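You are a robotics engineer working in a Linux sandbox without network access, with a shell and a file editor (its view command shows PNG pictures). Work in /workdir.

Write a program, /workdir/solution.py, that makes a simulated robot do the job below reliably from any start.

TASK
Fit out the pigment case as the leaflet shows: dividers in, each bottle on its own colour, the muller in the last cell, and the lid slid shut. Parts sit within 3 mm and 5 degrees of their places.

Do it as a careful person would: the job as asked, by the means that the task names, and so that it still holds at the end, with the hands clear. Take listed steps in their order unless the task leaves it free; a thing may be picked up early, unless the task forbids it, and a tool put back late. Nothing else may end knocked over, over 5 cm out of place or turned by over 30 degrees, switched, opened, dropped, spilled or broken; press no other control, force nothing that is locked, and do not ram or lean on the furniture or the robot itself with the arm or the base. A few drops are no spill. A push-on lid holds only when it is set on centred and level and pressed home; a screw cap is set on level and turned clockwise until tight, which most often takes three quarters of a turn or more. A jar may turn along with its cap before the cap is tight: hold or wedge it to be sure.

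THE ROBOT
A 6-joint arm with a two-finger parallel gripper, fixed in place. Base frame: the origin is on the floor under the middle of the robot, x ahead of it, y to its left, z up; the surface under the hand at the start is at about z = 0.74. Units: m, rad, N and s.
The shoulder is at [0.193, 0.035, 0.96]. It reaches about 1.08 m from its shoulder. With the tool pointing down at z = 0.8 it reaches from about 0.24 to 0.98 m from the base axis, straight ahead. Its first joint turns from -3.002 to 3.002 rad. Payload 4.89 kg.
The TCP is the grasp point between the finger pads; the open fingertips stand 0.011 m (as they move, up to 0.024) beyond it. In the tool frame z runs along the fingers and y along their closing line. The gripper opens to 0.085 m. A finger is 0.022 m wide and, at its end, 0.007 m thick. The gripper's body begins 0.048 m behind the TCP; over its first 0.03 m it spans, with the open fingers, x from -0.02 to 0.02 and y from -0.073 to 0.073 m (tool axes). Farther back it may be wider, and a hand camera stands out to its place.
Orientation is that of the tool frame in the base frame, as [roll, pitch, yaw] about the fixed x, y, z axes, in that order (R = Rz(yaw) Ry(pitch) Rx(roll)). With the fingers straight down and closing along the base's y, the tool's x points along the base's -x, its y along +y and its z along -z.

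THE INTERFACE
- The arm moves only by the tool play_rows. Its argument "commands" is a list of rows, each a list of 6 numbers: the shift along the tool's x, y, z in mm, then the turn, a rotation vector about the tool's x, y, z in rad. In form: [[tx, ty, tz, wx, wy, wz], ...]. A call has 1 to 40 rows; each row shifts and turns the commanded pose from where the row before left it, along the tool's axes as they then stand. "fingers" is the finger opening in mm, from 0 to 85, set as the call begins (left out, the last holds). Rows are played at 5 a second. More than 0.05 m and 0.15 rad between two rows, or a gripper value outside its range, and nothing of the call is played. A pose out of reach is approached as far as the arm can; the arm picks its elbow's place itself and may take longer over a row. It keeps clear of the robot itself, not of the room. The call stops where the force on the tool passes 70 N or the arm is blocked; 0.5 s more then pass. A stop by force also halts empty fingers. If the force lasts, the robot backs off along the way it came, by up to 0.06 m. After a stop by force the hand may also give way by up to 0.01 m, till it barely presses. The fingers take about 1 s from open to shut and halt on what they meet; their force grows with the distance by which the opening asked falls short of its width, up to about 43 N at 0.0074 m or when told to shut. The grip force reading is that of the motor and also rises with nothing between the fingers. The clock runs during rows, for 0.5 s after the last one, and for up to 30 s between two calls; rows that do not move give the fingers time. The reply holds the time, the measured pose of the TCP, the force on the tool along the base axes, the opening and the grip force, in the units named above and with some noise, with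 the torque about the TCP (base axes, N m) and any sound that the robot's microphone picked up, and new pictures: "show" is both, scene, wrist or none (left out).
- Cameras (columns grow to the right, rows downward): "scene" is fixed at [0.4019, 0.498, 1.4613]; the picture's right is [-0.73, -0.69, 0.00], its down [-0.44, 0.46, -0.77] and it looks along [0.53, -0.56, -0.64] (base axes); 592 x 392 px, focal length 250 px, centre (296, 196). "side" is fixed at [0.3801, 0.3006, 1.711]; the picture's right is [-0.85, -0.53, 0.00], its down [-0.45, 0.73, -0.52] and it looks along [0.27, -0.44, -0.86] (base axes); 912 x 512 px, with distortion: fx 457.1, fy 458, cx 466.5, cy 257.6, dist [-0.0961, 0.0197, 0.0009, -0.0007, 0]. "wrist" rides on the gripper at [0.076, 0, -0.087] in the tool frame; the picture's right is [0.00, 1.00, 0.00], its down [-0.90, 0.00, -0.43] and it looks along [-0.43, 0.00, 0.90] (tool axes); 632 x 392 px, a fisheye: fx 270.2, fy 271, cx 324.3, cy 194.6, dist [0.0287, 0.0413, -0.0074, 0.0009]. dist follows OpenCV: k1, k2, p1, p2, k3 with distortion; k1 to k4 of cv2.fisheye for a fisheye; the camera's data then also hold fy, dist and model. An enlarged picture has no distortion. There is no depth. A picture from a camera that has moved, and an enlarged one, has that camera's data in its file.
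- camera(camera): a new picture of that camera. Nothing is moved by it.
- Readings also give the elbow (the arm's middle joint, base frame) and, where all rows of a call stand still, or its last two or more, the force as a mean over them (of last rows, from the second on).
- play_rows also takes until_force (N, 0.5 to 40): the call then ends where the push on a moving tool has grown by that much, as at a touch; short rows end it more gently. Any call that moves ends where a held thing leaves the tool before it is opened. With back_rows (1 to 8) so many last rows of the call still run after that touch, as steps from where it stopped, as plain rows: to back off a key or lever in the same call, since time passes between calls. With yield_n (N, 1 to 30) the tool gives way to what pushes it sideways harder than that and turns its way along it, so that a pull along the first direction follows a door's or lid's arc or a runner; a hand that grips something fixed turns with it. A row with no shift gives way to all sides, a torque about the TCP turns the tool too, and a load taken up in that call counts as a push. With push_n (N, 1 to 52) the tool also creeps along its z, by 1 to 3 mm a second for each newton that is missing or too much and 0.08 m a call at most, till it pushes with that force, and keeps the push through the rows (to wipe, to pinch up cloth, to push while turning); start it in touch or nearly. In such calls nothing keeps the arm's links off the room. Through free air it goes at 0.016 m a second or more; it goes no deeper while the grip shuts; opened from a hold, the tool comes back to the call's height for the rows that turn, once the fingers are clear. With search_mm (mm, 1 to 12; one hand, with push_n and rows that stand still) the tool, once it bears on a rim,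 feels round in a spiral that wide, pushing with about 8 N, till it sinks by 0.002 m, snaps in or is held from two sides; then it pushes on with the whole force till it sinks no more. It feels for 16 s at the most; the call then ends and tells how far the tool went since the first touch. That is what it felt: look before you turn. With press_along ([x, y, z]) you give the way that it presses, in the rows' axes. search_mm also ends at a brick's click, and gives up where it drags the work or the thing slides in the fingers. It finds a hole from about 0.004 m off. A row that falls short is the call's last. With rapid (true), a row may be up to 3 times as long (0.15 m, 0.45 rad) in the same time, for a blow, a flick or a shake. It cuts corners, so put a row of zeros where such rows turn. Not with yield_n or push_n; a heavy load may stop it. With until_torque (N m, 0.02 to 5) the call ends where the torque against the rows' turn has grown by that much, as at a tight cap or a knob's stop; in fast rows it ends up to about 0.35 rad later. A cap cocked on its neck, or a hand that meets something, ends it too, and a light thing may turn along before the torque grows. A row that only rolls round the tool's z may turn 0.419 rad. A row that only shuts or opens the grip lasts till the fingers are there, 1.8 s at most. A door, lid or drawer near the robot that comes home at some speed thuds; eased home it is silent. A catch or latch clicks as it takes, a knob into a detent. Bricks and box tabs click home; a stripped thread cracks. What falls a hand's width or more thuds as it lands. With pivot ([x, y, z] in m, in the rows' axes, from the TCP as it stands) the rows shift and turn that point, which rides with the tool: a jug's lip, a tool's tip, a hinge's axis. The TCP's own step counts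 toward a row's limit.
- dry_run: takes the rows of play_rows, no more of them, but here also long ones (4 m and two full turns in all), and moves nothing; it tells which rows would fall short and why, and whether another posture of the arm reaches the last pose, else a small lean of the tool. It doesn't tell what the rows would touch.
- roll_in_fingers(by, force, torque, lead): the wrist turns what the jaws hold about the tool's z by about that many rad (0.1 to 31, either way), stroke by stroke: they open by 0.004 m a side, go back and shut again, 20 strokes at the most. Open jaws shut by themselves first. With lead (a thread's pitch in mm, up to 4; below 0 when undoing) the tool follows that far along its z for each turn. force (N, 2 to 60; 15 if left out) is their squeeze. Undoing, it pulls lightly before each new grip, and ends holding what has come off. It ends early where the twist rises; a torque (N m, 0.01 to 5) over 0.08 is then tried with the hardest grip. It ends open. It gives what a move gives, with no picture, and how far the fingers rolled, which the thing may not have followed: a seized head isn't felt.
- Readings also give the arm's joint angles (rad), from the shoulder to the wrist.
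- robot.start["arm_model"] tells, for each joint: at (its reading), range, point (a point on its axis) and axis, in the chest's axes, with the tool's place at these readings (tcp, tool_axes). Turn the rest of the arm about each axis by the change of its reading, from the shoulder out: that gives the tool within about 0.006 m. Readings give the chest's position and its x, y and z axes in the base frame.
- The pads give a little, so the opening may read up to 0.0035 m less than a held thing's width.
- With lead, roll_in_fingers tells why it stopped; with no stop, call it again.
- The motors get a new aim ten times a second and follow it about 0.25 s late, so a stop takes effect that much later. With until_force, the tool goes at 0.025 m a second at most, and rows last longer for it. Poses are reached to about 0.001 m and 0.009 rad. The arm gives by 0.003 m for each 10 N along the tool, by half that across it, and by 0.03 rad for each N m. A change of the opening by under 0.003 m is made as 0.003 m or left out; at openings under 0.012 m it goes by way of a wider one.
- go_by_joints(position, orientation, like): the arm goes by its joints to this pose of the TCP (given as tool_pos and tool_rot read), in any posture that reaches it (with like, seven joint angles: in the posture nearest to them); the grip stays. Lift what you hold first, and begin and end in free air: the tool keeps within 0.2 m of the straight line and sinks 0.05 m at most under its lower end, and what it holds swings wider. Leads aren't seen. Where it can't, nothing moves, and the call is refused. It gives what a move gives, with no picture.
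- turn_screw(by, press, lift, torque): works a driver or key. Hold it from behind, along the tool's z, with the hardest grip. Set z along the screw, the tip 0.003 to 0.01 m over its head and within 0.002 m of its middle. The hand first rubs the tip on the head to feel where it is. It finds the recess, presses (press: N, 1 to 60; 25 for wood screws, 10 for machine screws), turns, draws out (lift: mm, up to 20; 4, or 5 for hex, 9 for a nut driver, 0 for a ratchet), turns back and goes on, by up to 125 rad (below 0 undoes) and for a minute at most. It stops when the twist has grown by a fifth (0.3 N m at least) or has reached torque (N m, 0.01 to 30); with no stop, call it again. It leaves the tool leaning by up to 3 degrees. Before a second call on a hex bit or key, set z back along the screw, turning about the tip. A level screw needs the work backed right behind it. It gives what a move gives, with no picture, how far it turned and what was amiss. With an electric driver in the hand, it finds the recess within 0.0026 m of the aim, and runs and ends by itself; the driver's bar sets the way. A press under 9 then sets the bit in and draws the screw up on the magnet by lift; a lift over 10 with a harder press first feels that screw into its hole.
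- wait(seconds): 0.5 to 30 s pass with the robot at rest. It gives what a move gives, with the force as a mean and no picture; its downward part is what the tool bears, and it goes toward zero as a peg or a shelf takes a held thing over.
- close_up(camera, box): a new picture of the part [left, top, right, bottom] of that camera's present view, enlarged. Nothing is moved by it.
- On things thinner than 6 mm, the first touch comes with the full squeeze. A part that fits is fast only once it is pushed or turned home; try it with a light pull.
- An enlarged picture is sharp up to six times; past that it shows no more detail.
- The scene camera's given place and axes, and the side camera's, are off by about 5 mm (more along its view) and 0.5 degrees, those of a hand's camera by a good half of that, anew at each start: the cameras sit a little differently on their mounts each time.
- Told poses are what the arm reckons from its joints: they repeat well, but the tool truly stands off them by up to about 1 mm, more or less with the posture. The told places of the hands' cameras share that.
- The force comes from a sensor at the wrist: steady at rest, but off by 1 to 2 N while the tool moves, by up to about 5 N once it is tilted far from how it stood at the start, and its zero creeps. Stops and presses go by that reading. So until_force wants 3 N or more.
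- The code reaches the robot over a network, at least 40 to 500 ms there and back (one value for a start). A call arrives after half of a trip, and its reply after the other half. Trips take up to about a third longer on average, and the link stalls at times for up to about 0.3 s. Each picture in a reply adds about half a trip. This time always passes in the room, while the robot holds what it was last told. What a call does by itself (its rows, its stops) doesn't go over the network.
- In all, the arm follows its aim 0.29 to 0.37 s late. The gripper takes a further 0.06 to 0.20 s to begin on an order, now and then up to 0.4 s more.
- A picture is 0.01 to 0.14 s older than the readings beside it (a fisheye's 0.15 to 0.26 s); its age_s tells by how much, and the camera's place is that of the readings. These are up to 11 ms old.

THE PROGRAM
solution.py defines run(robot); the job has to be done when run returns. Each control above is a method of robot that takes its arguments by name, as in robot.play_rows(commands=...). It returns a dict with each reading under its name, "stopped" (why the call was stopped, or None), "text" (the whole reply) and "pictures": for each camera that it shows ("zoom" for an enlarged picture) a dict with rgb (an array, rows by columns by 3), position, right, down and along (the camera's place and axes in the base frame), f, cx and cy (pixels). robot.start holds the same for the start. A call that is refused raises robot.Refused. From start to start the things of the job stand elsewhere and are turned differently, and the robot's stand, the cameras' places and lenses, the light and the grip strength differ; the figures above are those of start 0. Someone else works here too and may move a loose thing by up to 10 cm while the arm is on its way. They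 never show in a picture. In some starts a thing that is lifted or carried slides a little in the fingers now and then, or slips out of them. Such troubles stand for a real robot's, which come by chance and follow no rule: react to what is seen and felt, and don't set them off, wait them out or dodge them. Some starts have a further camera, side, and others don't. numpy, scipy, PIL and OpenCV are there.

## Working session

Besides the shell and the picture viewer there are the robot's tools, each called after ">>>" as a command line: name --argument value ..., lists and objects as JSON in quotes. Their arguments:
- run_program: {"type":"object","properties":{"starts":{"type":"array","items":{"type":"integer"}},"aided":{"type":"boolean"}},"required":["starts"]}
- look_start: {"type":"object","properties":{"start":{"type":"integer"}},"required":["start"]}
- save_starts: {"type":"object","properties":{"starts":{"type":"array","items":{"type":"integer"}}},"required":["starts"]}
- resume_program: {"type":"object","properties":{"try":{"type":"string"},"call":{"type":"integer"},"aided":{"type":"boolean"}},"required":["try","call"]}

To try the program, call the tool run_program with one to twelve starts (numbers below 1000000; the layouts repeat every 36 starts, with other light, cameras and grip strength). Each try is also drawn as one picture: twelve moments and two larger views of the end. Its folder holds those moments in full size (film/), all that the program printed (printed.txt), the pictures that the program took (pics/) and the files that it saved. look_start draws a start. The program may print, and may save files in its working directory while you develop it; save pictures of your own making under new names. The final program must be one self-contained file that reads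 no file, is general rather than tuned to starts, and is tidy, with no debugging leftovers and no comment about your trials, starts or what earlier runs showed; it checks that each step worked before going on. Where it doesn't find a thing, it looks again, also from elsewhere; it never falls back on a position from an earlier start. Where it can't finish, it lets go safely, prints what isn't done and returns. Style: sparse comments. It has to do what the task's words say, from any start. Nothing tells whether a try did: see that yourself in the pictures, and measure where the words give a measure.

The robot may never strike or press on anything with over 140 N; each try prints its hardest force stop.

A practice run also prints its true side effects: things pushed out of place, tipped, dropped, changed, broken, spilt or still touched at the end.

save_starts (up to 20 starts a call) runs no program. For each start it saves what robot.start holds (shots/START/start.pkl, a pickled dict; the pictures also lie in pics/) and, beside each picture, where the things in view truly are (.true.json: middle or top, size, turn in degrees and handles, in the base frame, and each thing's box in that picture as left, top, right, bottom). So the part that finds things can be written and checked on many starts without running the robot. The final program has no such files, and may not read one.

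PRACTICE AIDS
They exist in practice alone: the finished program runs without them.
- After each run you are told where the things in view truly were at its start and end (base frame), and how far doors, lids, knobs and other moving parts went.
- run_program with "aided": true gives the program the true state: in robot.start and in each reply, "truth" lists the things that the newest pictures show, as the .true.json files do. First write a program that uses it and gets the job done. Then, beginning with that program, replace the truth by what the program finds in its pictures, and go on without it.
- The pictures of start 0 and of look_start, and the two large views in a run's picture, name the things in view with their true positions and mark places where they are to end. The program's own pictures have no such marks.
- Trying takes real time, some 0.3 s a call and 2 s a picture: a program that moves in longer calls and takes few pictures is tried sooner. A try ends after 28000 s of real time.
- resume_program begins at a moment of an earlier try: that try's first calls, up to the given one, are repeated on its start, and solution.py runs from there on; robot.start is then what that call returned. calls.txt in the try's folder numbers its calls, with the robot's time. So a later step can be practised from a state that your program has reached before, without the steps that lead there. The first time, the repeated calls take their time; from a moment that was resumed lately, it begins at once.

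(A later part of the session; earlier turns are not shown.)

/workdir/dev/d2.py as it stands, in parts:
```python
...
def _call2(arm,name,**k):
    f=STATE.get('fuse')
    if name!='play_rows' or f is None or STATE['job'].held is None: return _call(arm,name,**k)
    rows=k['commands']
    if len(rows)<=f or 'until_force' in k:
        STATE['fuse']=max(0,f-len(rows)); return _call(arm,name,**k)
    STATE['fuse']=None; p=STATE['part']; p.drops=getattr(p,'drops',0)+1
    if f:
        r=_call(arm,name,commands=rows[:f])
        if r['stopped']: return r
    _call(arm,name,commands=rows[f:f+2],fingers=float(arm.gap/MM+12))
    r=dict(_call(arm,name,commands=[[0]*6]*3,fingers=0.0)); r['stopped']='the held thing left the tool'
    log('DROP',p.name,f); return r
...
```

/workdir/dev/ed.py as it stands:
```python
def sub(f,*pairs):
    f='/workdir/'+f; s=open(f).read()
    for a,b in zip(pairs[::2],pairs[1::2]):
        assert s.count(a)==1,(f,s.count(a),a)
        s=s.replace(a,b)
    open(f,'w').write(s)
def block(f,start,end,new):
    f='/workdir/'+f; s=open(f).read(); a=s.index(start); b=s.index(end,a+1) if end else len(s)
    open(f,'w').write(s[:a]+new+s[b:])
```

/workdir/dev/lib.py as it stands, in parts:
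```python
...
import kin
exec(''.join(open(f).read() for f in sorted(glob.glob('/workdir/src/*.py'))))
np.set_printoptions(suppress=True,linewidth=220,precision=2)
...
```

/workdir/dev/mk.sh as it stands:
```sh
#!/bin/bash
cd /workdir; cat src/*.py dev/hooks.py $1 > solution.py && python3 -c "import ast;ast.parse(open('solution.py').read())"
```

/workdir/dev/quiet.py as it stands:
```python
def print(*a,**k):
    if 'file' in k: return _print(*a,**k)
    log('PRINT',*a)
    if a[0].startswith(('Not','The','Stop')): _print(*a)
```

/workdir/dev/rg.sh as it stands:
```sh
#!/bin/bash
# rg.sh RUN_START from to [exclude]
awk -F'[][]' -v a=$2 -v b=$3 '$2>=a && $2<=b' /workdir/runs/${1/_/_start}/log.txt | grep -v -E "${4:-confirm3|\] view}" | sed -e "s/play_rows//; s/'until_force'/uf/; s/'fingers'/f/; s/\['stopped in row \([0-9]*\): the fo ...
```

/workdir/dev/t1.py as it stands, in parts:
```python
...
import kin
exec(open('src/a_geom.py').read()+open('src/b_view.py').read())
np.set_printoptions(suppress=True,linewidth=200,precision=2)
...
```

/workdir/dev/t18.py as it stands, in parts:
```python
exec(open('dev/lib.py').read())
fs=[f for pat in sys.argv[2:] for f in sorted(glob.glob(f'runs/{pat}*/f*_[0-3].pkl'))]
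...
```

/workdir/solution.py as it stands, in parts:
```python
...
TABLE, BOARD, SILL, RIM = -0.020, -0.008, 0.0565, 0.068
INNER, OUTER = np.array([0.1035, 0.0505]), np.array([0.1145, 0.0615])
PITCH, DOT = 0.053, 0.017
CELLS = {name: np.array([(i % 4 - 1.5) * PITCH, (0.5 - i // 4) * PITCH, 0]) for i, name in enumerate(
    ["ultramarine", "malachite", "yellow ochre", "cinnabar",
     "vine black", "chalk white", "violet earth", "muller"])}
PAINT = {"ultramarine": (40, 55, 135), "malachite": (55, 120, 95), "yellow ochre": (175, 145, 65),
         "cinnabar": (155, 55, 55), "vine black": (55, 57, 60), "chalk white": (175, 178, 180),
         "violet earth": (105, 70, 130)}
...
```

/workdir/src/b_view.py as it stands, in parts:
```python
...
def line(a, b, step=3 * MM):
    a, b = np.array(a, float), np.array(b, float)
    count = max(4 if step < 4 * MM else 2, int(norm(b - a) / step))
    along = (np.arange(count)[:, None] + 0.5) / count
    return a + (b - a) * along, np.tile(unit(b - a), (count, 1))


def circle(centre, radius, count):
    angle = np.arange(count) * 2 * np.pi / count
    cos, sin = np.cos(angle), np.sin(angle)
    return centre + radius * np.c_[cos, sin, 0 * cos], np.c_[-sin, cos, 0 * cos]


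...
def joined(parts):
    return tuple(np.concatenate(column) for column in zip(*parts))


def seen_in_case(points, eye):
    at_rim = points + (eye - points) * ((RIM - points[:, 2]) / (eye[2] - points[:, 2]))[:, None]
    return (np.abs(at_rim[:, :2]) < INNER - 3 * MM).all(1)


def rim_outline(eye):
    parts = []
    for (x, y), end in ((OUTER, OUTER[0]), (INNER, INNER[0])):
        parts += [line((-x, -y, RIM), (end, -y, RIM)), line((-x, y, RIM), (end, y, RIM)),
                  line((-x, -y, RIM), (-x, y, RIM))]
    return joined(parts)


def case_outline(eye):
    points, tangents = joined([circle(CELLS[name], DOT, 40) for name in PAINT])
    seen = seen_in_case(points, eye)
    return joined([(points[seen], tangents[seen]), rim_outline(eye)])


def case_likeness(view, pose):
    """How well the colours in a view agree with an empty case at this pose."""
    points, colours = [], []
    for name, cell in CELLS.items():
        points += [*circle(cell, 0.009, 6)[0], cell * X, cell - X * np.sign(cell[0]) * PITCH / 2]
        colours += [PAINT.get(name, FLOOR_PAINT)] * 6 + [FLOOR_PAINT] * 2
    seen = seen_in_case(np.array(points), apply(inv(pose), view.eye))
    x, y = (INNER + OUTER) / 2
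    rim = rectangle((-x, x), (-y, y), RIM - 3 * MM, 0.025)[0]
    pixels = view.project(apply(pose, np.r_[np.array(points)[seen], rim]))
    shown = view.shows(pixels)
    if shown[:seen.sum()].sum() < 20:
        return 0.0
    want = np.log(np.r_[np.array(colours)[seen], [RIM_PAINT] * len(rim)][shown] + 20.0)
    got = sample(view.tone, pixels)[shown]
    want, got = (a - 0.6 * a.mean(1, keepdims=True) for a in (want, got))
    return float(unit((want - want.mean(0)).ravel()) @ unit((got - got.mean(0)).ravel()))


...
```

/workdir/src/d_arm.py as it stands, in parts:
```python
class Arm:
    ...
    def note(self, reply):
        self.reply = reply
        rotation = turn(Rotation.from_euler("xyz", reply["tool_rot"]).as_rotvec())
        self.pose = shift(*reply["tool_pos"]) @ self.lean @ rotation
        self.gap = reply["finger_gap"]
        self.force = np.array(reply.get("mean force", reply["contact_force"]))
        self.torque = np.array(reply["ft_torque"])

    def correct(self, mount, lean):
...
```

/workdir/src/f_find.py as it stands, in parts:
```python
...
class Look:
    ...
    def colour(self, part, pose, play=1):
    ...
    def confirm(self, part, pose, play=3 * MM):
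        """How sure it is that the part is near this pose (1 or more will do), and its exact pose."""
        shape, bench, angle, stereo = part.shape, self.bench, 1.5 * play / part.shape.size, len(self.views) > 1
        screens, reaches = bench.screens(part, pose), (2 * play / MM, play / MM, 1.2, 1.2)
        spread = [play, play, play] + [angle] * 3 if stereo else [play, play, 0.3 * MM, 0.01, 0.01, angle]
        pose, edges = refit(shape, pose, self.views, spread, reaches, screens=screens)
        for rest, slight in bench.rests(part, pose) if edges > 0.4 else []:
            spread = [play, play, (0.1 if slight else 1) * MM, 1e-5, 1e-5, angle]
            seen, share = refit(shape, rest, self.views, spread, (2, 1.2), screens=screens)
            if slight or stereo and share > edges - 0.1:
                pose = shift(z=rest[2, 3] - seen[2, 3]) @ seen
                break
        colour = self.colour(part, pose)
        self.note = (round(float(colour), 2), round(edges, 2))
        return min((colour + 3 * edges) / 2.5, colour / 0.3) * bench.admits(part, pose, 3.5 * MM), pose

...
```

>>> run_program --starts '[123,124,125,126,127,128,129,130,131,132,133,134]' --aided true

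```text
start 123: the program ran to its end; ended at 1002 s after 379 calls; force stops 0; side effects: none; picture: runs/029_start123/film.png
truly, at the start (base frame, m): long divider middle [0.704, -0.12, 0.772], turned -90.0 degrees; short divider middle [0.929, -0.465, 0.772], turned -90.0 degrees; short divider middle [0.879, -0.465, 0.772], turned -90.0 degrees; short divider middle [0.829, -0.465, 0.772], turned -90.0 degrees; ultramarine bottle middle [0.605, 0.114, 0.76], turned 83.0 degrees; malachite bottle middle [0.86, 0.037, 0.778], turned 89.0 degrees; yellow ochre bottle middle [0.819, 0.297, 0.761], turned 4.0 degrees; cinnabar bottle middle [0.786, 0.056, 0.778], turned 122.0 degrees; vine black bottle middle [0.931, 0.244, 0.778], turned -77.0 degrees; chalk white bottle middle [0.725, 0.237, 0.778], turned 71.0 degrees; violet earth bottle middle [0.924, 0.128, 0.778], turned 17.0 degrees; stone muller middle [0.8, 0.179, 0.778], turned -75.0 degrees; sliding lid middle [0.729, -0.41, 0.773], turned -90.0 degrees
truly, at the end (base frame, m): long divider middle [0.85, -0.12, 0.777], turned 90.0 degrees; short divider middle [0.85, -0.173, 0.777], turned -180.0 degrees; short divider middle [0.85, -0.12, 0.777], turned 180.0 degrees; short divider middle [0.85, -0.067, 0.777], turned 180.0 degrees; ultramarine bottle middle [0.876, -0.04, 0.786], turned 158.0 degrees; malachite bottle middle [0.876, -0.094, 0.786], turned 172.0 degrees; yellow ochre bottle middle [0.877, -0.145, 0.786], turned -101.0 degrees; cinnabar bottle middle [0.876, -0.199, 0.786], turned 74.0 degrees; vine black bottle middle [0.823, -0.041, 0.786], turned -131.0 degrees; chalk white bottle middle [0.824, -0.093, 0.786], turned 64.0 degrees; violet earth bottle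 middle [0.824, -0.146, 0.786], turned 27.0 degrees; stone muller middle [0.824, -0.199, 0.786], turned -31.0 degrees; sliding lid middle [0.85, -0.123, 0.829], turned -90.0 degrees; pigment case middle [0.85, -0.12, 0.79], turned -90.0 degrees; pigment case leaflet middle [1.069, -0.15, 0.873], turned -90.0 degrees; pigment case work board middle [0.809, -0.15, 0.752], turned -90.0 degrees
The case is fitted out and shut.

start 124: the program ran to its end; ended at 813 s after 311 calls; force stops 0; side effects: none; picture: runs/029_start124/film.png
truly, at the start (base frame, m): long divider middle [0.604, -0.22, 0.772], turned -90.0 degrees; short divider middle [0.829, -0.565, 0.772], turned -90.0 degrees; short divider middle [0.779, -0.565, 0.772], turned -90.0 degrees; short divider middle [0.729, -0.565, 0.772], turned -90.0 degrees; ultramarine bottle middle [0.57, -0.061, 0.778], turned 17.0 degrees; malachite bottle middle [0.792, -0.04, 0.778], turned -113.0 degrees; yellow ochre bottle middle [0.576, 0.009, 0.778], turned 97.0 degrees; cinnabar bottle middle [0.604, 0.131, 0.778], turned -117.0 degrees; vine black bottle middle [0.8, 0.127, 0.778], turned -147.0 degrees; chalk white bottle middle [0.641, -0.004, 0.778], turned -13.0 degrees; violet earth bottle middle [0.687, 0.131, 0.778], turned 33.0 degrees; stone muller middle [0.537, -0.165, 0.771], turned -149.0 degrees; sliding lid middle [0.629, -0.51, 0.773], turned -90.0 degrees
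truly, at the end (base frame, m): long divider middle [0.749, -0.219, 0.777], turned 90.0 degrees; short divider middle [0.749, -0.273, 0.777], turned 180.0 degrees; short divider middle [0.749, -0.219, 0.777], turned -180.0 degrees; short divider middle [0.749, -0.166, 0.777], turned 180.0 degrees; ultramarine bottle middle [0.776, -0.139, 0.786], turned 77.0 degrees; malachite bottle middle [0.776, -0.193, 0.786], turned -75.0 degrees; yellow ochre bottle middle [0.777, -0.246, 0.786], turned 116.0 degrees; cinnabar bottle middle [0.777, -0.299, 0.786], turned -163.0 degrees; vine black bottle middle [0.723, -0.14, 0.786], turned 167.0 degrees; chalk white bottle middle [0.723, -0.193, 0.786], turned 5.0 degrees; violet earth bottle middle [0.722, -0.245, 0.786], turned 40.0 degrees; stone muller middle [0.723, -0.298, 0.786], turned -89.0 degrees; sliding lid middle [0.749, -0.223, 0.829], turned -90.0 degrees; pigment case middle [0.749, -0.219, 0.79], turned -90.0 degrees; pigment case leaflet middle [0.969, -0.25, 0.873], turned -90.0 degrees; pigment case work board middle [0.709, -0.25, 0.752], turned -90.0 degrees
The case is fitted out and shut.

start 125: the program ran to its end; ended at 933 s after 385 calls; force stops 0; side effects: none; picture: runs/029_start125/film.png
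truly, at the start (base frame, m): long divider middle [0.604, -0.27, 0.772], turned -90.0 degrees; short divider middle [0.829, -0.615, 0.772], turned -90.0 degrees; short divider middle [0.779, -0.615, 0.772], turned -90.0 degrees; short divider middle [0.729, -0.615, 0.772], turned -90.0 degrees; ultramarine bottle middle [0.538, -0.311, 0.771], turned 79.0 degrees; malachite bottle middle [0.639, -0.036, 0.778], turned -153.0 degrees; yellow ochre bottle middle [0.505, 0.049, 0.76], turned 82.0 degrees; cinnabar bottle middle [0.657, 0.051, 0.778], turned -103.0 degrees; vine black bottle middle [0.821, 0.096, 0.778], turned -132.0 degrees; chalk white bottle middle [0.728, 0.064, 0.778], turned 156.0 degrees; violet earth bottle middle [0.565, -0.107, 0.778], turned -101.0 degrees; stone muller middle [0.82, -0.031, 0.778], turned 129.0 degrees; sliding lid middle [0.629, -0.56, 0.773], turned -90.0 degrees
truly, at the end (base frame, m): long divider middle [0.749, -0.27, 0.777], turned 90.0 degrees; short divider middle [0.75, -0.322, 0.777], turned 0.0 degrees; short divider middle [0.749, -0.27, 0.777], turned 180.0 degrees; short divider middle [0.749, -0.217, 0.777], turned -180.0 degrees; ultramarine bottle middle [0.776, -0.191, 0.786], turned -41.0 degrees; malachite bottle middle [0.776, -0.243, 0.786], turned -138.0 degrees; yellow ochre bottle middle [0.776, -0.297, 0.786], turned -137.0 degrees; cinnabar bottle middle [0.776, -0.349, 0.786], turned -143.0 degrees; vine black bottle middle [0.723, -0.191, 0.786], turned -176.0 degrees; chalk white bottle middle [0.722, -0.243, 0.786], turned 155.0 degrees; violet earth bottle middle [0.723, -0.296, 0.786], turned -75.0 degrees; stone muller middle [0.724, -0.349, 0.786], turned -179.0 degrees; sliding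 lid middle [0.75, -0.273, 0.829], turned -90.0 degrees; pigment case middle [0.749, -0.27, 0.79], turned -90.0 degrees; pigment case leaflet middle [0.969, -0.3, 0.873], turned -90.0 degrees; pigment case work board middle [0.709, -0.3, 0.752], turned -90.0 degrees
The case is fitted out and shut.

start 126: the program ran to its end; ended at 1106 s after 481 calls; force stops 0; side effects: none; picture: runs/029_start126/film.png
truly, at the start (base frame, m): long divider middle [0.604, -0.22, 0.772], turned -90.0 degrees; short divider middle [0.829, -0.565, 0.772], turned -90.0 degrees; short divider middle [0.779, -0.565, 0.772], turned -90.0 degrees; short divider middle [0.729, -0.565, 0.772], turned -90.0 degrees; ultramarine bottle middle [0.509, -0.029, 0.761], turned 105.0 degrees; malachite bottle middle [0.575, 0.207, 0.76], turned 175.0 degrees; yellow ochre bottle middle [0.766, 0.11, 0.778], turned 38.0 degrees; cinnabar bottle middle [0.639, -0.069, 0.778], turned -84.0 degrees; vine black bottle middle [0.908, 0.133, 0.761], turned 97.0 degrees; chalk white bottle middle [0.599, 0.054, 0.778], turned 39.0 degrees; violet earth bottle middle [0.841, 0.029, 0.778], turned -123.0 degrees; stone muller middle [0.719, 0.035, 0.778], turned -90.0 degrees; sliding lid middle [0.629, -0.51, 0.773], turned -90.0 degrees; pigment case work board middle [0.709, -0.25, 0.752], turned -90.0 degrees; pigment case middle [0.749, -0.22, 0.79], turned -90.0 degrees
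truly, at the end (base frame, m): long divider middle [0.748, -0.219, 0.777], turned 90.0 degrees; short divider middle [0.749, -0.272, 0.777], turned -180.0 degrees; short divider middle [0.748, -0.219, 0.777], turned 0.0 degrees; short divider middle [0.749, -0.166, 0.777], turned 0.0 degrees; ultramarine bottle middle [0.774, -0.139, 0.786], turned -49.0 degrees; malachite bottle middle [0.775, -0.192, 0.786], turned 63.0 degrees; yellow ochre bottle middle [0.775, -0.246, 0.786], turned 47.0 degrees; cinnabar bottle middle [0.774, -0.299, 0.786], turned -113.0 degrees; vine black bottle middle [0.722, -0.14, 0.786], turned 6.0 degrees; chalk white bottle middle [0.721, -0.192, 0.786], turned 41.0 degrees; violet earth bottle middle [0.721, -0.246, 0.786], turned -111.0 degrees; stone muller middle [0.722, -0.298, 0.786], turned -32.0 degrees; sliding lid middle [0.749, -0.223, 0.829], turned -90.0 degrees; pigment case middle [0.748, -0.219, 0.79], turned -90.0 degrees; pigment case leaflet middle [0.969, -0.25, 0.873], turned -90.0 degrees; pigment case work board middle [0.709, -0.25, 0.752], turned -90.0 degrees
The case is fitted out and shut.

start 127: the program ran to its end; ended at 1607 s after 527 calls; force stops 0; side effects: none; picture: runs/029_start127/film.png
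truly, at the start (base frame, m): long divider middle [0.554, -0.22, 0.772], turned -90.0 degrees; short divider middle [0.779, -0.565, 0.772], turned -90.0 degrees; short divider middle [0.729, -0.565, 0.772], turned -90.0 degrees; short divider middle [0.679, -0.565, 0.772], turned -90.0 degrees; ultramarine bottle middle [0.452, -0.147, 0.76], turned 78.0 degrees; malachite bottle middle [0.58, 0.043, 0.778], turned -132.0 degrees; yellow ochre bottle middle [0.738, 0.088, 0.778], turned 116.0 degrees; cinnabar bottle middle [0.463, -0.012, 0.761], turned 88.0 degrees; vine black bottle middle [0.775, 0.171, 0.772], turned 25.0 degrees; chalk white bottle middle [0.675, -0.055, 0.778], turned -54.0 degrees; violet earth bottle middle [0.614, 0.204, 0.761], turned 174.0 degrees; stone muller middle [0.779, -0.022, 0.778], turned -106.0 degrees; sliding lid middle [0.579, -0.51, 0.773], turned -90.0 degrees
truly, at the end (base frame, m): long divider middle [0.7, -0.219, 0.777], turned 90.0 degrees; short divider middle [0.699, -0.272, 0.777], turned 180.0 degrees; short divider middle [0.7, -0.219, 0.777], turned 180.0 degrees; short divider middle [0.699, -0.166, 0.777], turned 0.0 degrees; ultramarine bottle middle [0.726, -0.14, 0.786], turned 59.0 degrees; malachite bottle middle [0.726, -0.193, 0.786], turned -119.0 degrees; yellow ochre bottle middle [0.726, -0.246, 0.786], turned 119.0 degrees; cinnabar bottle middle [0.727, -0.299, 0.786], turned -126.0 degrees; vine black bottle middle [0.673, -0.14, 0.786], turned 55.0 degrees; chalk white bottle middle [0.673, -0.193, 0.786], turned 9.0 degrees; violet earth bottle middle [0.673, -0.246, 0.786], turned -36.0 degrees; stone muller middle [0.674, -0.299, 0.786], turned -54.0 degrees; sliding lid middle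 [0.7, -0.223, 0.829], turned -90.0 degrees; pigment case middle [0.699, -0.219, 0.79], turned -90.0 degrees; pigment case leaflet middle [0.919, -0.25, 0.873], turned -90.0 degrees; pigment case work board middle [0.659, -0.25, 0.752], turned -90.0 degrees
The case is fitted out and shut.

start 128: the program ran to its end; ended at 974 s after 354 calls; force stops 0; side effects: none; picture: runs/029_start128/film.png
truly, at the start (base frame, m): long divider middle [0.704, -0.17, 0.772], turned -90.0 degrees; short divider middle [0.929, -0.515, 0.772], turned -90.0 degrees; short divider middle [0.879, -0.515, 0.772], turned -90.0 degrees; short divider middle [0.829, -0.515, 0.772], turned -90.0 degrees; ultramarine bottle middle [0.66, 0.182, 0.778], turned 160.0 degrees; malachite bottle middle [0.739, 0.075, 0.778], turned 105.0 degrees; yellow ochre bottle middle [0.833, 0.165, 0.778], turned 30.0 degrees; cinnabar bottle middle [0.639, 0.046, 0.772], turned -146.0 degrees; vine black bottle middle [0.85, -0.009, 0.778], turned 102.0 degrees; chalk white bottle middle [0.859, 0.065, 0.778], turned 30.0 degrees; violet earth bottle middle [0.98, 0.099, 0.771], turned 6.0 degrees; stone muller middle [0.74, 0.004, 0.778], turned -4.0 degrees; sliding lid middle [0.729, -0.46, 0.773], turned -90.0 degrees
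truly, at the end (base frame, m): long divider middle [0.849, -0.168, 0.777], turned 90.0 degrees; short divider middle [0.849, -0.222, 0.777], turned -179.0 degrees; short divider middle [0.85, -0.169, 0.777], turned 0.0 degrees; short divider middle [0.849, -0.116, 0.777], turned -179.0 degrees; ultramarine bottle middle [0.875, -0.089, 0.786], turned -165.0 degrees; malachite bottle middle [0.876, -0.142, 0.786], turned 118.0 degrees; yellow ochre bottle middle [0.876, -0.195, 0.786], turned 29.0 degrees; cinnabar bottle middle [0.875, -0.248, 0.786], turned 1.0 degrees; vine black bottle middle [0.823, -0.09, 0.786], turned 59.0 degrees; chalk white bottle middle [0.823, -0.142, 0.786], turned 36.0 degrees; violet earth bottle middle [0.823, -0.196, 0.786], turned -144.0 degrees; stone muller middle [0.824, -0.249, 0.786], turned 45.0 degrees; sliding lid middle [0.85, -0.172, 0.829], turned -90.0 degrees; pigment case middle [0.849, -0.169, 0.79], turned -90.0 degrees; pigment case leaflet middle [1.069, -0.2, 0.873], turned -90.0 degrees; pigment case work board middle [0.809, -0.2, 0.752], turned -90.0 degrees
The case is fitted out and shut.

start 129: the program ran to its end; ended at 834 s after 322 calls; force stops 0; side effects: none; picture: runs/029_start129/film.png
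truly, at the start (base frame, m): long divider middle [0.704, -0.12, 0.772], turned -90.0 degrees; short divider middle [0.929, -0.465, 0.772], turned -90.0 degrees; short divider middle [0.879, -0.465, 0.772], turned -90.0 degrees; short divider middle [0.829, -0.465, 0.772], turned -90.0 degrees; ultramarine bottle middle [0.88, 0.127, 0.778], turned -76.0 degrees; malachite bottle middle [0.639, -0.024, 0.772], turned 87.0 degrees; yellow ochre bottle middle [0.748, 0.217, 0.778], turned 26.0 degrees; cinnabar bottle middle [0.749, 0.137, 0.778], turned -177.0 degrees; vine black bottle middle [0.666, 0.125, 0.778], turned 110.0 degrees; chalk white bottle middle [0.923, 0.204, 0.778], turned -25.0 degrees; violet earth bottle middle [0.714, 0.051, 0.778], turned -106.0 degrees; stone muller middle [0.839, 0.208, 0.778], turned -93.0 degrees; sliding lid middle [0.729, -0.41, 0.773], turned -90.0 degrees; pigment case middle [0.849, -0.12, 0.79], turned -90.0 degrees
truly, at the end (base frame, m): long divider middle [0.85, -0.119, 0.777], turned 90.0 degrees; short divider middle [0.85, -0.172, 0.777], turned 0.0 degrees; short divider middle [0.85, -0.119, 0.777], turned -180.0 degrees; short divider middle [0.85, -0.066, 0.777], turned -180.0 degrees; ultramarine bottle middle [0.876, -0.04, 0.786], turned -30.0 degrees; malachite bottle middle [0.876, -0.092, 0.786], turned 102.0 degrees; yellow ochre bottle middle [0.876, -0.145, 0.786], turned 21.0 degrees; cinnabar bottle middle [0.876, -0.199, 0.786], turned 131.0 degrees; vine black bottle middle [0.823, -0.04, 0.786], turned 59.0 degrees; chalk white bottle middle [0.824, -0.093, 0.786], turned -34.0 degrees; violet earth bottle middle [0.823, -0.146, 0.786], turned -96.0 degrees; stone muller middle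 [0.824, -0.199, 0.786], turned -58.0 degrees; sliding lid middle [0.85, -0.123, 0.829], turned -90.0 degrees; pigment case middle [0.849, -0.119, 0.79], turned -90.0 degrees; pigment case leaflet middle [1.069, -0.15, 0.873], turned -90.0 degrees; pigment case work board middle [0.809, -0.15, 0.752], turned -90.0 degrees
The case is fitted out and shut.

start 130: the program ran to its end; ended at 939 s after 415 calls; force stops 0; side effects: none; picture: runs/029_start130/film.png
truly, at the start (base frame, m): long divider middle [0.704, -0.17, 0.772], turned -90.0 degrees; short divider middle [0.929, -0.515, 0.772], turned -90.0 degrees; short divider middle [0.879, -0.515, 0.772], turned -90.0 degrees; short divider middle [0.829, -0.515, 0.772], turned -90.0 degrees; ultramarine bottle middle [0.698, 0.082, 0.778], turned 93.0 degrees; malachite bottle middle [0.945, 0.178, 0.778], turned 112.0 degrees; yellow ochre bottle middle [0.784, -0.007, 0.778], turned 117.0 degrees; cinnabar bottle middle [0.749, -0.223, 0.778], turned 81.0 degrees; vine black bottle middle [0.68, 0.182, 0.778], turned 135.0 degrees; chalk white bottle middle [0.71, -0.019, 0.778], turned -8.0 degrees; violet earth bottle middle [0.898, 0.075, 0.778], turned -126.0 degrees; stone muller middle [0.774, 0.198, 0.778], turned 138.0 degrees; sliding lid middle [0.729, -0.46, 0.773], turned -90.0 degrees
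truly, at the end (base frame, m): long divider middle [0.849, -0.17, 0.777], turned 90.0 degrees; short divider middle [0.85, -0.223, 0.777], turned 0.0 degrees; short divider middle [0.85, -0.17, 0.777], turned 1.0 degrees; short divider middle [0.849, -0.117, 0.777], turned -180.0 degrees; ultramarine bottle middle [0.876, -0.09, 0.786], turned 145.0 degrees; malachite bottle middle [0.876, -0.144, 0.786], turned 114.0 degrees; yellow ochre bottle middle [0.876, -0.196, 0.786], turned 157.0 degrees; cinnabar bottle middle [0.876, -0.25, 0.786], turned 64.0 degrees; vine black bottle middle [0.823, -0.092, 0.786], turned 89.0 degrees; chalk white bottle middle [0.823, -0.143, 0.786], turned -174.0 degrees; violet earth bottle middle [0.824, -0.197, 0.786], turned -121.0 degrees; stone muller middle [0.823, -0.25, 0.786], turned 172.0 degrees; sliding lid middle [0.85, -0.174, 0.829], turned -90.0 degrees; pigment case middle [0.849, -0.17, 0.79], turned -90.0 degrees; pigment case leaflet middle [1.069, -0.2, 0.873], turned -90.0 degrees; pigment case work board middle [0.809, -0.2, 0.752], turned -90.0 degrees
The case is fitted out and shut.

start 131: the program ran to its end; ended at 1090 s after 413 calls; force stops 0; side effects: none; picture: runs/029_start131/film.png
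truly, at the start (base frame, m): long divider middle [0.441, 0.342, 0.772], turned -45.0 degrees; short divider middle [0.844, 0.257, 0.772], turned -45.0 degrees; short divider middle [0.809, 0.222, 0.772], turned -45.0 degrees; short divider middle [0.774, 0.187, 0.772], turned -45.0 degrees; ultramarine bottle middle [0.471, 0.624, 0.778], turned -165.0 degrees; malachite bottle middle [0.415, 0.571, 0.778], turned 179.0 degrees; yellow ochre bottle middle [0.41, 0.684, 0.778], turned 14.0 degrees; cinnabar bottle middle [0.188, 0.5, 0.771], turned -160.0 degrees; vine black bottle middle [0.28, 0.683, 0.778], turned 130.0 degrees; chalk white bottle middle [0.26, 0.593, 0.778], turned 134.0 degrees; violet earth bottle middle [0.313, 0.346, 0.761], turned -49.0 degrees; stone muller middle [0.333, 0.477, 0.778], turned 139.0 degrees; sliding lid middle [0.664, 0.155, 0.773], turned -45.0 degrees; pigment case middle [0.544, 0.445, 0.79], turned -45.0 degrees; pigment case work board middle [0.537, 0.395, 0.752], turned -45.0 degrees
truly, at the end (base frame, m): long divider middle [0.543, 0.445, 0.777], turned 135.0 degrees; short divider middle [0.581, 0.408, 0.777], turned -135.0 degrees; short divider middle [0.543, 0.445, 0.777], turned -135.0 degrees; short divider middle [0.506, 0.482, 0.777], turned -135.0 degrees; ultramarine bottle middle [0.507, 0.52, 0.786], turned -107.0 degrees; malachite bottle middle [0.544, 0.482, 0.786], turned -175.0 degrees; yellow ochre bottle middle [0.581, 0.446, 0.786], turned 0.0 degrees; cinnabar bottle middle [0.619, 0.408, 0.786], turned -38.0 degrees; vine black bottle middle [0.47, 0.482, 0.786], turned 65.0 degrees; chalk white bottle middle [0.507, 0.445, 0.786], turned 124.0 degrees; violet earth bottle middle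 [0.544, 0.408, 0.786], turned 85.0 degrees; stone muller middle [0.581, 0.37, 0.786], turned -175.0 degrees; sliding lid middle [0.547, 0.443, 0.829], turned -45.0 degrees; pigment case middle [0.544, 0.445, 0.79], turned -45.0 degrees; pigment case leaflet middle [0.72, 0.579, 0.873], turned -45.0 degrees; pigment case work board middle [0.537, 0.395, 0.752], turned -45.0 degrees
The case is fitted out and shut.

start 132: the program ran to its end; ended at 1043 s after 372 calls; force stops 0; side effects: none; picture: runs/029_start132/film.png
truly, at the start (base frame, m): long divider middle [0.654, -0.22, 0.772], turned -90.0 degrees; short divider middle [0.879, -0.565, 0.772], turned -90.0 degrees; short divider middle [0.829, -0.565, 0.772], turned -90.0 degrees; short divider middle [0.779, -0.565, 0.772], turned -90.0 degrees; ultramarine bottle middle [0.588, 0.107, 0.771], turned -95.0 degrees; malachite bottle middle [0.71, 0.069, 0.778], turned 0.0 degrees; yellow ochre bottle middle [0.795, 0.126, 0.778], turned 115.0 degrees; cinnabar bottle middle [0.765, -0.004, 0.778], turned -2.0 degrees; vine black bottle middle [0.931, 0.147, 0.771], turned -146.0 degrees; chalk white bottle middle [0.656, -0.01, 0.778], turned 70.0 degrees; violet earth bottle middle [0.971, 0.042, 0.76], turned -83.0 degrees; stone muller middle [0.855, -0.046, 0.778], turned 179.0 degrees; sliding lid middle [0.679, -0.51, 0.773], turned -90.0 degrees
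truly, at the end (base frame, m): long divider middle [0.799, -0.22, 0.777], turned 90.0 degrees; short divider middle [0.799, -0.273, 0.777], turned 180.0 degrees; short divider middle [0.799, -0.22, 0.777], turned 179.0 degrees; short divider middle [0.8, -0.166, 0.777], turned 180.0 degrees; ultramarine bottle middle [0.826, -0.141, 0.786], turned 130.0 degrees; malachite bottle middle [0.826, -0.193, 0.786], turned 8.0 degrees; yellow ochre bottle middle [0.826, -0.246, 0.786], turned 113.0 degrees; cinnabar bottle middle [0.825, -0.298, 0.786], turned -30.0 degrees; vine black bottle middle [0.773, -0.14, 0.786], turned -14.0 degrees; chalk white bottle middle [0.773, -0.193, 0.786], turned 84.0 degrees; violet earth bottle middle [0.773, -0.245, 0.786], turned -103.0 degrees; stone muller middle [0.773, -0.299, 0.786], turned -142.0 degrees; sliding lid middle [0.8, -0.223, 0.829], turned -90.0 degrees; pigment case middle [0.799, -0.22, 0.79], turned -90.0 degrees; pigment case leaflet middle [1.019, -0.25, 0.873], turned -90.0 degrees; pigment case work board middle [0.759, -0.25, 0.752], turned -90.0 degrees
The case is fitted out and shut.

start 133: the program ran to its end; ended at 922 s after 377 calls; force stops 0; side effects: none; picture: runs/029_start133/film.png
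truly, at the start (base frame, m): long divider middle [0.704, -0.12, 0.772], turned -90.0 degrees; short divider middle [0.929, -0.465, 0.772], turned -90.0 degrees; short divider middle [0.879, -0.465, 0.772], turned -90.0 degrees; short divider middle [0.829, -0.465, 0.772], turned -90.0 degrees; ultramarine bottle middle [0.602, 0.212, 0.76], turned 71.0 degrees; malachite bottle middle [0.888, 0.121, 0.778], turned -119.0 degrees; yellow ochre bottle middle [0.81, 0.189, 0.778], turned 27.0 degrees; cinnabar bottle middle [0.637, 0.098, 0.771], turned -86.0 degrees; vine black bottle middle [0.744, 0.054, 0.778], turned -100.0 degrees; chalk white bottle middle [0.73, 0.168, 0.778], turned 109.0 degrees; violet earth bottle middle [1.014, 0.145, 0.76], turned 112.0 degrees; stone muller middle [0.956, 0.237, 0.778], turned 61.0 degrees; sliding lid middle [0.729, -0.41, 0.773], turned -90.0 degrees
truly, at the end (base frame, m): long divider middle [0.849, -0.119, 0.777], turned 90.0 degrees; short divider middle [0.849, -0.172, 0.777], turned 0.0 degrees; short divider middle [0.849, -0.12, 0.777], turned 180.0 degrees; short divider middle [0.85, -0.066, 0.777], turned 180.0 degrees; ultramarine bottle middle [0.876, -0.04, 0.786], turned -66.0 degrees; malachite bottle middle [0.876, -0.092, 0.786], turned -116.0 degrees; yellow ochre bottle middle [0.875, -0.145, 0.786], turned 14.0 degrees; cinnabar bottle middle [0.875, -0.199, 0.786], turned 51.0 degrees; vine black bottle middle [0.823, -0.04, 0.786], turned -142.0 degrees; chalk white bottle middle [0.822, -0.094, 0.786], turned 113.0 degrees; violet earth bottle middle [0.822, -0.146, 0.786], turned -120.0 degrees; stone muller middle [0.822, -0.199, 0.786], turned -84.0 degrees; sliding lid middle [0.848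, -0.123, 0.829], turned -90.0 degrees; pigment case middle [0.849, -0.119, 0.79], turned -90.0 degrees; pigment case leaflet middle [1.069, -0.15, 0.873], turned -90.0 degrees; pigment case work board middle [0.809, -0.15, 0.752], turned -90.0 degrees
The case is fitted out and shut.

start 134: the program ran to its end; ended at 998 s after 425 calls; force stops 0; side effects: none; picture: runs/029_start134/film.png
truly, at the start (base frame, m): long divider middle [0.704, -0.12, 0.772], turned -90.0 degrees; short divider middle [0.929, -0.465, 0.772], turned -90.0 degrees; short divider middle [0.879, -0.465, 0.772], turned -90.0 degrees; short divider middle [0.829, -0.465, 0.772], turned -90.0 degrees; ultramarine bottle middle [0.609, -0.085, 0.761], turned 94.0 degrees; malachite bottle middle [0.662, 0.107, 0.778], turned 13.0 degrees; yellow ochre bottle middle [0.877, 0.132, 0.778], turned 85.0 degrees; cinnabar bottle middle [0.807, 0.136, 0.778], turned -60.0 degrees; vine black bottle middle [0.855, 0.248, 0.778], turned -50.0 degrees; chalk white bottle middle [0.61, 0.216, 0.761], turned 91.0 degrees; violet earth bottle middle [0.724, 0.032, 0.778], turned 98.0 degrees; stone muller middle [0.877, 0.063, 0.778], turned -176.0 degrees; sliding lid middle [0.729, -0.41, 0.773], turned -90.0 degrees; pigment case middle [0.849, -0.12, 0.79], turned -90.0 degrees; pigment case work board middle [0.809, -0.15, 0.752], turned -90.0 degrees
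truly, at the end (base frame, m): long divider middle [0.85, -0.12, 0.777], turned 90.0 degrees; short divider middle [0.85, -0.173, 0.777], turned 0.0 degrees; short divider middle [0.85, -0.12, 0.777], turned -180.0 degrees; short divider middle [0.85, -0.067, 0.777], turned 180.0 degrees; ultramarine bottle middle [0.876, -0.04, 0.786], turned 140.0 degrees; malachite bottle middle [0.876, -0.092, 0.786], turned 17.0 degrees; yellow ochre bottle middle [0.876, -0.146, 0.786], turned 92.0 degrees; cinnabar bottle middle [0.876, -0.2, 0.786], turned -102.0 degrees; vine black bottle middle [0.823, -0.04, 0.786], turned -96.0 degrees; chalk white bottle middle [0.823, -0.094, 0.786], turned 16.0 degrees; violet earth bottle middle [0.824, -0.146, 0.786], turned 101.0 degrees; stone muller middle [0.824, -0.199, 0.786], turned -136.0 degrees; sliding lid middle [0.851, -0.123, 0.829], turned -90.0 degrees; pigment case middle [0.85, -0.12, 0.79], turned -90.0 degrees; pigment case leaflet middle [1.069, -0.12, 0.873], turned -90.0 degrees; pigment case work board middle [0.809, -0.15, 0.752], turned -90.0 degrees
The case is fitted out and shut.
```

```bash
cd /workdir && for d in runs/029_*; do echo "$d: $(grep PRINT $d/log.txt | sed 's/PRINT //; s/stopped in row [0-9]*: //; s/;.*//; s/the held thing left the tool/SLIP/; s/The case is fitted.*/DONE/' | cut -c1-70 | tr '\n' '|' | cut -c1-600)"; done
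```

```text
runs/029_start123: [197] ultramarine: SLIP|[199] ultramarine: SLIP|[288] vine black: the grip missed|[379] DONE|
runs/029_start124: [311] DONE|
runs/029_start125: [385] DONE|
runs/029_start126: [190] short divider: it does not go in|[338] cinnabar: SLIP|[481] DONE|
runs/029_start127: [132] short divider: SLIP|[170] short divider: SLIP|[179] short divider: there is no way to take it|[527] DONE|
runs/029_start128: [262] vine black: it is not where it was|[354] DONE|
runs/029_start129: [322] DONE|
runs/029_start130: [138] short divider: SLIP|[327] chalk white: SLIP|[415] DONE|
runs/029_start131: [113] short divider: SLIP|[153] short divider: SLIP|[384] lid: SLIP|[413] DONE|
runs/029_start132: [372] DONE|
runs/029_start133: [377] DONE|
runs/029_start134: [112] short divider: SLIP|[177] short divider: SLIP|[425] DONE|
```

```bash
cd /workdir && W=1500 python3 dev/br.py 029_start127 125 420; W=900 python3 dev/br.py 029_start126 100 230; grep SIGHT runs/029_start126/log.txt | awk -F'[][]' '$2>120 && $2<230' | sed 's/SIGHT short divider//; s/  */ /g' | cut -c1-220; dev/rg.sh 029_123 190 203 | cut -c1-200;  dev/rg.sh 029_123 280 296 | cut -c1-200
```

```text
== 029_start127
F(345,30,12 t0) w5>0,0,0 "hing left the tool"@132 F(345,32,12 t0 !e1/t10@141) w5>0,0,0 F(345,80,12 t0) w5>53,0,0 "hing left the tool"@170 F(340,126,-12 t117) " no way to take it"@179 F(339,125,-10 t112) drag(60,-12,0) F(341,125,-10 t105) drag(0,24,-0) F(341,128,-10 t106) drag(0,24,-0) F(338,135,-18 t90) drag(30,12,0) F(361,140,-18 t90) drag(60,0,0) F(420,139,-18 t90) drag(72,-204,0) F(488,-66,-18 t90) w34>-17,-71,46 F(0,-67,46 t90) w5>0,-145,-5 F(1,-145,12 t0) w5>53,0,0 w44>-126,-147,22 F(-152,-150,13 t112) w44>-150,-150,-3 F(-150,-151,18 t0) w22>-80,26,0 w22>-26,26,0 w22>26,26,0 w44>-185,-144,14
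plain recoveries 0
== 029_start126
F(345,-19,12 t0) w5>-53,0,0 F(344,30,12 t0) w5>0,0,0 "it does not go in"@190 F(0,-145,12 t0) w5>0,0,0
plain recoveries 0
[122] slid [ 1. -0.1 -0.2 -3.3 -1.6 -1.9] case [0.5 0.3 0.5] [0.85, 0.84, 0.85, 0.92] true [21.8 0.1 30.7] at [-53.3 0.9 99.1] tilt 0.1 ERR [1.2 0.2 1.8] ttilt 4
[146] slid [ 0.2 0.1 -0.2 -1.6 -5.2 -0.7] case [-0.6 -0.6 2.2] [0.83, 0.83, 0.82, 0.9] true [22. 0.5 30.6] at [ 0.2 1.6 99.3] tilt 0.1 ERR [0.3 0.4 1.9] ttilt 4
[151] slid [ 0.3 -0.2 0.1 -8.5 -0.5 -0. ] case [-0.1 0. -0.6] [0.86, 0.86, 0.87, 0.9] true [21.9 -0.3 31. ] at [ 0.1 1. 93.6] tilt 0.5 ERR [ 0.7 -0.5 2.3] ttilt 4
[158] slid [-0. 0.1 0.2 -6.5 -0.8 -0.4] case [-0.2 -0.7 -0.6] [0.86, 0.86, 0.85, 0.9] true [21.5 -0.1 28.8] at [ 0.3 1. 93.1] tilt 0.4 ERR [ 1.1 -0.4 -0.2] ttilt 4
[163] slid [ 0. 0. 0.3 -2.1 -1.9 -1. ] case [-0.2 0.2 0.8] [0.91, 0.9, 0.9, 0.9] true [21. 0.1 29.8] at [-0.7 0.2 92.7] tilt 0.1 ERR [ 1.5 -0.3 0.4] ttilt 4
[170] slid [0.2 0. 0.2 0.8 1.5 1.3] case [-0.3 -0.1 -0.6] [0.86, 0.9, 0.9, 0.89] true [21.8 0.6 30. ] at [ 1.1 -0.3 92.7] tilt 0.2 ERR [0.9 0.2 0.4] ttilt 5
[177] slid [-0. -0. 0.1 -0.9 0.6 2.5] case [ 0.2 -0. -0.3] [0.87, 0.9, 0.9, 0.9] true [21.1 0.5 29.5] at [ 0. 1.3 93.2] tilt 0.2 ERR [ 1.5 0. -0.1] ttilt 5
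[182] slid [ 0.1 -0.2 0.1 0.4 2.5 -2. ] case [-0.2 -0.1 -0.8] [0.88, 0.88, 0.88, 0.91] true [21.1 0.5 29.9] at [ 0. -1.5 92.6] tilt 0.3 ERR [1.7 0.3 0.3] ttilt 5
[187] slid [-0.2 0.1 0. -1.1 0.9 -0.9] case [ 0.2 0.3 -0.2] [0.86, 0.9, 0.9, 0.9] true [21.6 0.1 28.5] at [-1.5 -0.3 93.2] tilt 0.3 ERR [ 1.1 -0.3 -1.1] ttilt 4
[194] slid [-0.1 -0. -0. -1.6 -1.9 2.4] case [0. 0. 0.] [0.9, 0.9, 0.9, 0.96] true [21.4 0. 28.8] at [ 1.1 -145. 35.5] tilt 0.4 ERR [ 0.4 1.1 -0.8] ttilt 4
[216] slid [-0.6 0. -0.1 5.1 7.9 -0.8] case [-0.5 -0.1 0.1] [0.91, 0.91, 0.89, 0.96] true [21.4 -0.5 28.9] at [-0. 1.1 99.1] tilt 0.6 ERR [ 0.2 0.4 -0.2] ttilt 0
[190] . 28 {f: 30.0} [0.9038, -0.1833, 0.9305] F [-0.67, -0.24, -0.48] g 0.0299 0.0 
[191] confirm1 sd 1.26 (0.5, 0.89) at [53.2 -0.1 17. ] tilt 0.0 ERR [ 0.2 1.6 -0.4] ttilt 0
[191] PLAN ultramarine w 0.044 cost 4 rel tilt 70 pick tilt 43 to [-240. -250. -14.9] 15 0.7s
[192] . 16 {f: 62.0} [0.5903, 0.1135, 0.8724] F [-0.86, -0.17, 3.2] g 0.0619 0.1 
[193] confirm1 ultramarine 1.5 (0.87, 0.96) at [-233.7 -245.5 0.5] tilt 112.9 ERR [-0.5 1.2 0.1] ttilt 113
[194] . 9 {uf: 5} [0.5902, 0.1144, 0.7897] F [-0.85, -0.36, 3.37] g 0.0619 0.0 
[195] . 4 {uf: 5} [0.6034, 0.1158, 0.7748] F [-1.11, -0.11, 3.25] g 0.0619 0.0 
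[196] . 4 {f: 0.0} [0.6034, 0.1158, 0.7749] F [-1.23, -0.11, 3.32] g 0.0432 37.9 
[196] HELD ultramarine [ 9.3 -0.7 11.6] true [ 9.1 -1.9 11.9]
[197] . 6 {} [0.6036, 0.1156, 0.7928] F [-0.9, -0.1, 2.9] g 0.0317 0.7 ['stopped in row 5: the held thing left the tool; the commanded pose is now the measured one']
[197] PRINT ultramarine: stopped in row 5: the held thing left the tool; the commanded pose is now the measured one
[198] . wait 0 {'seconds': 0.5} [0.603, 0.1158, 0.796] F [-3.34, 0.13, 11.08] g 0.0 28.9 
[199] . 8 {} [0.6035, 0.116, 0.8327] F [-1.1, -0.4, 3.0] g 0.0 31.3 ['stopped in row 4: the held thing left the tool; the commanded pose is now the measured one']
[199] PRINT ultramarine: stopped in row 4: the held thing left the tool; the commanded pose is now the measured one
[200] . 7 {} [0.6036, 0.1159, 0.8726] F [-0.68, -0.12, 2.92] g 0.0 31.0 
[201] . 13 {f: 30.0} [0.6271, 0.0756, 0.905] F [-0.75, -0.05, -0.17] g 0.0299 0.0 
[203] . 10 {f: 30.0} [0.5672, 0.2061, 0.897] F [-0.6, -0.53, 0.37] g 0.0299 0.2 
[280] . 17 {f: 30.0} [0.9162, -0.1792, 0.9376] F [-0.62, -0.61, 0.03] g 0.0302 0.0 
[281] confirm1 cinnabar 1.12 (0.34, 0.97) at [79.4 26.6 26. ] tilt 0.0 ERR [ 0.7 1.4 -0.4] ttilt 0
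[281] PLAN vine black w 0.022 cost 1.9 rel tilt 16 pick tilt 16 to [-79.5 -26.5 0. ] 0 2.4s
[282] . 20 {f: 40.0} [0.9275, 0.2298, 0.8729] F [0.08, -0.69, -0.52] g 0.0403 0.1 
[283] confirm1 vine black 1.39 (0.61, 0.95) at [-363.5 80.6 18. ] tilt 0.0 ERR [-0.2 1.3 -0.4] ttilt 0
[284] . 7 {uf: 5} [0.9274, 0.2296, 0.8362] F [0.13, -0.68, -0.05] g 0.0403 0.1 
[285] . 4 {uf: 5} [0.9283, 0.2349, 0.8172] F [-0.09, -0.32, 0.5] g 0.0403 0.1 
[286] . 4 {f: 0.0} [0.9283, 0.2349, 0.8173] F [-0.2, -0.26, 0.62] g 0.0 26.3 
[287] . 4 {f: 40.0} [0.9283, 0.2349, 0.8173] F [-0.2, -0.27, 0.61] g 0.04 0.1 
[288] . 13 {} [0.9271, 0.2296, 0.8729] F [-0.05, -0.39, -0.27] g 0.04 0.1 
[288] PRINT vine black: the grip missed
[289] . 20 {f: 30.0} [0.9086, -0.1029, 0.952] F [-0.66, -0.21, -0.02] g 0.0299 0.2 
[291] . 16 {f: 30.0} [0.9178, 0.255, 0.925] F [-0.63, -0.5, 0.46] g 0.0299 0.1 
[293] . 13 {f: 30.0} [0.889, 0.3307, 0.9152] F [-0.57, -0.65, 0.5] g 0.0299 0.1 
[295] . 9 {f: 30.0} [0.8902, 0.2378, 0.9101] F [0.03, -0.25, 1.35] g 0.0299 0.0 
[296] FIND vine black at [-313.4 12.3 18. ] tilt 0.0 ERR [-0.2 1.3 -0.4] ttilt 0 3.0s
[296] PLAN vine black w 0.022 cost 1.3 rel tilt 8 pick tilt 8 to [-79.5 -26.5 0. ] 0 2.7s
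```

```bash
cd /workdir && awk 'length>120{print FILENAME": "FNR": "$0}' src/*.py; python3 - <<'EOF'
import ast,re,glob,collections
s=''.join(open(f).read() for f in sorted(glob.glob('/workdir/src/*.py')))
t=ast.parse(s); names=set()
for n in ast.walk(t):
    if isinstance(n,(ast.FunctionDef,ast.ClassDef)): names.add(n.name)
    if isinstance(n,ast.Name) and isinstance(n.ctx,ast.Store): names.add(n.id)
    if isinstance(n,ast.Attribute) and isinstance(n.ctx,ast.Store): names.add(n.attr)
    if isinstance(n,ast.alias): names.add(n.asname or n.name)
print('once:',[n for n in names if len(re.findall(rf'\b{n}\b',s))<2])
for f in ast.walk(t):
    if isinstance(f,ast.FunctionDef):
        st={n.id for n in ast.walk(f) if isinstance(n,ast.Name) and isinstance(n.ctx,ast.Store)}|{a.arg for a in f.args.args}
        ld={n.id for n in ast.walk(f) if isinstance(n,ast.Name) and isinstance(n.ctx,ast.Load)}
        if st-ld-{'_','self'}: print(f.name,st-ld-{'_','self'})
EOF
```

```text
src/c_shapes.py: 39:         self.grasps = [by_neck(tilt, abs(tilt) / 12 + 150 * abs(x), x) for tilt in range(-32, 33, 8) for x in (0, -0.004, 0.004)]
src/c_shapes.py: 43:         self.grasps += [pinch(self.middle, 0, 0.052, 10, roll=roll, depth=0.007)._replace(use="lay") for roll in (-90, 90)]
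src/e_bench.py: 213:         for angle, spin in itertools.product(sorted(range(5, 70, 5), key=lambda angle: abs(angle - slant)), (0, 50, -50)):
src/f_find.py: 119:                 stages += [shift(*ray * (height - self.LEVEL) / ray[2]) @ poses for height in (0.026, 0.043, 0.06, 0.08)]
once: ['torque']
rim_outline {'eye'}
grasps_at {'pose'}
grasps_at {'pose'}
```

```bash
cd /workdir && cat > /tmp/e.py <<'EOF'
exec(open('dev/ed.py').read())
sub('src/c_shapes.py','''x) for tilt in range(-32, 33, 8) for x in (0, -0.004, 0.004)]''','''x)
                       for tilt in range(-32, 33, 8) for x in (0, -0.004, 0.004)]''',
'''._replace(use="lay") for roll in (-90, 90)]''','''._replace(use="lay")
                        for roll in (-90, 90)]''')
sub('src/e_bench.py','''        for angle, spin in itertools.product(sorted(range(5, 70, 5), key=lambda angle: abs(angle - slant)), (0, 50, -50)):
''','''        angles = sorted(range(5, 70, 5), key=lambda angle: abs(angle - slant))
        for angle, spin in itertools.product(angles, (0, 50, -50)):
''')
sub('src/f_find.py','''@ poses for height in (0.026, 0.043, 0.06, 0.08)]''','''@ poses
                           for height in (0.026, 0.043, 0.06, 0.08)]''',
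'''        self.note = (round(float(colour), 2), round(edges, 2))
''','')
sub('src/d_arm.py','''        self.torque = np.array(reply["ft_torque"])
''','')
block('src/b_view.py','def rim_outline(eye):','def case_likeness','''def case_outline(eye):
    points, tangents = joined([circle(CELLS[name], DOT, 40) for name in PAINT])
    seen = seen_in_case(points, eye)
    parts = [(points[seen], tangents[seen])]
    for x, y in (OUTER, INNER):
        parts += [line((-x, -y, RIM), (x, -y, RIM)), line((-x, y, RIM), (x, y, RIM)), line((-x, -y, RIM), (-x, y, RIM))]
    return joined(parts)


''')
NOTE='''.replace("        colour = self.colour(part, pose)\\n","        colour = self.colour(part, pose)\\n        self.note = (round(float(colour), 2), round(edges, 2))\\n")'''
sub('dev/lib.py',"glob.glob('/workdir/src/*.py'))))","glob.glob('/workdir/src/*.py')))"+NOTE+")")
sub('dev/mk.sh','$1 > solution.py',"$1 | sed 's/^        colour = self.colour(part, pose)$/&; self.note = (round(float(colour), 2), round(edges, 2))/' > solution.py")
EOF
python3 /tmp/e.py; cp -r src bak/src9; cat src/*.py > solution.py; python3 -c "import solution" && awk 'length>120' solution.py; wc -l solution.py; grep -n "open(\|pickle\|truth" solution.py; ls runs/029_start123 | grep -v pkl; head -5 runs/029_start123/calls.txt | cut -c1-200
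```

```text
1888 solution.py
calls.txt
film
film.png
log.txt
pics
printed.txt
solution.py
1 4.7 s play_rows
2 4.9 s camera
3 9.1 s play_rows
4 9.4 s close_up
5 12.3 s play_rows
```

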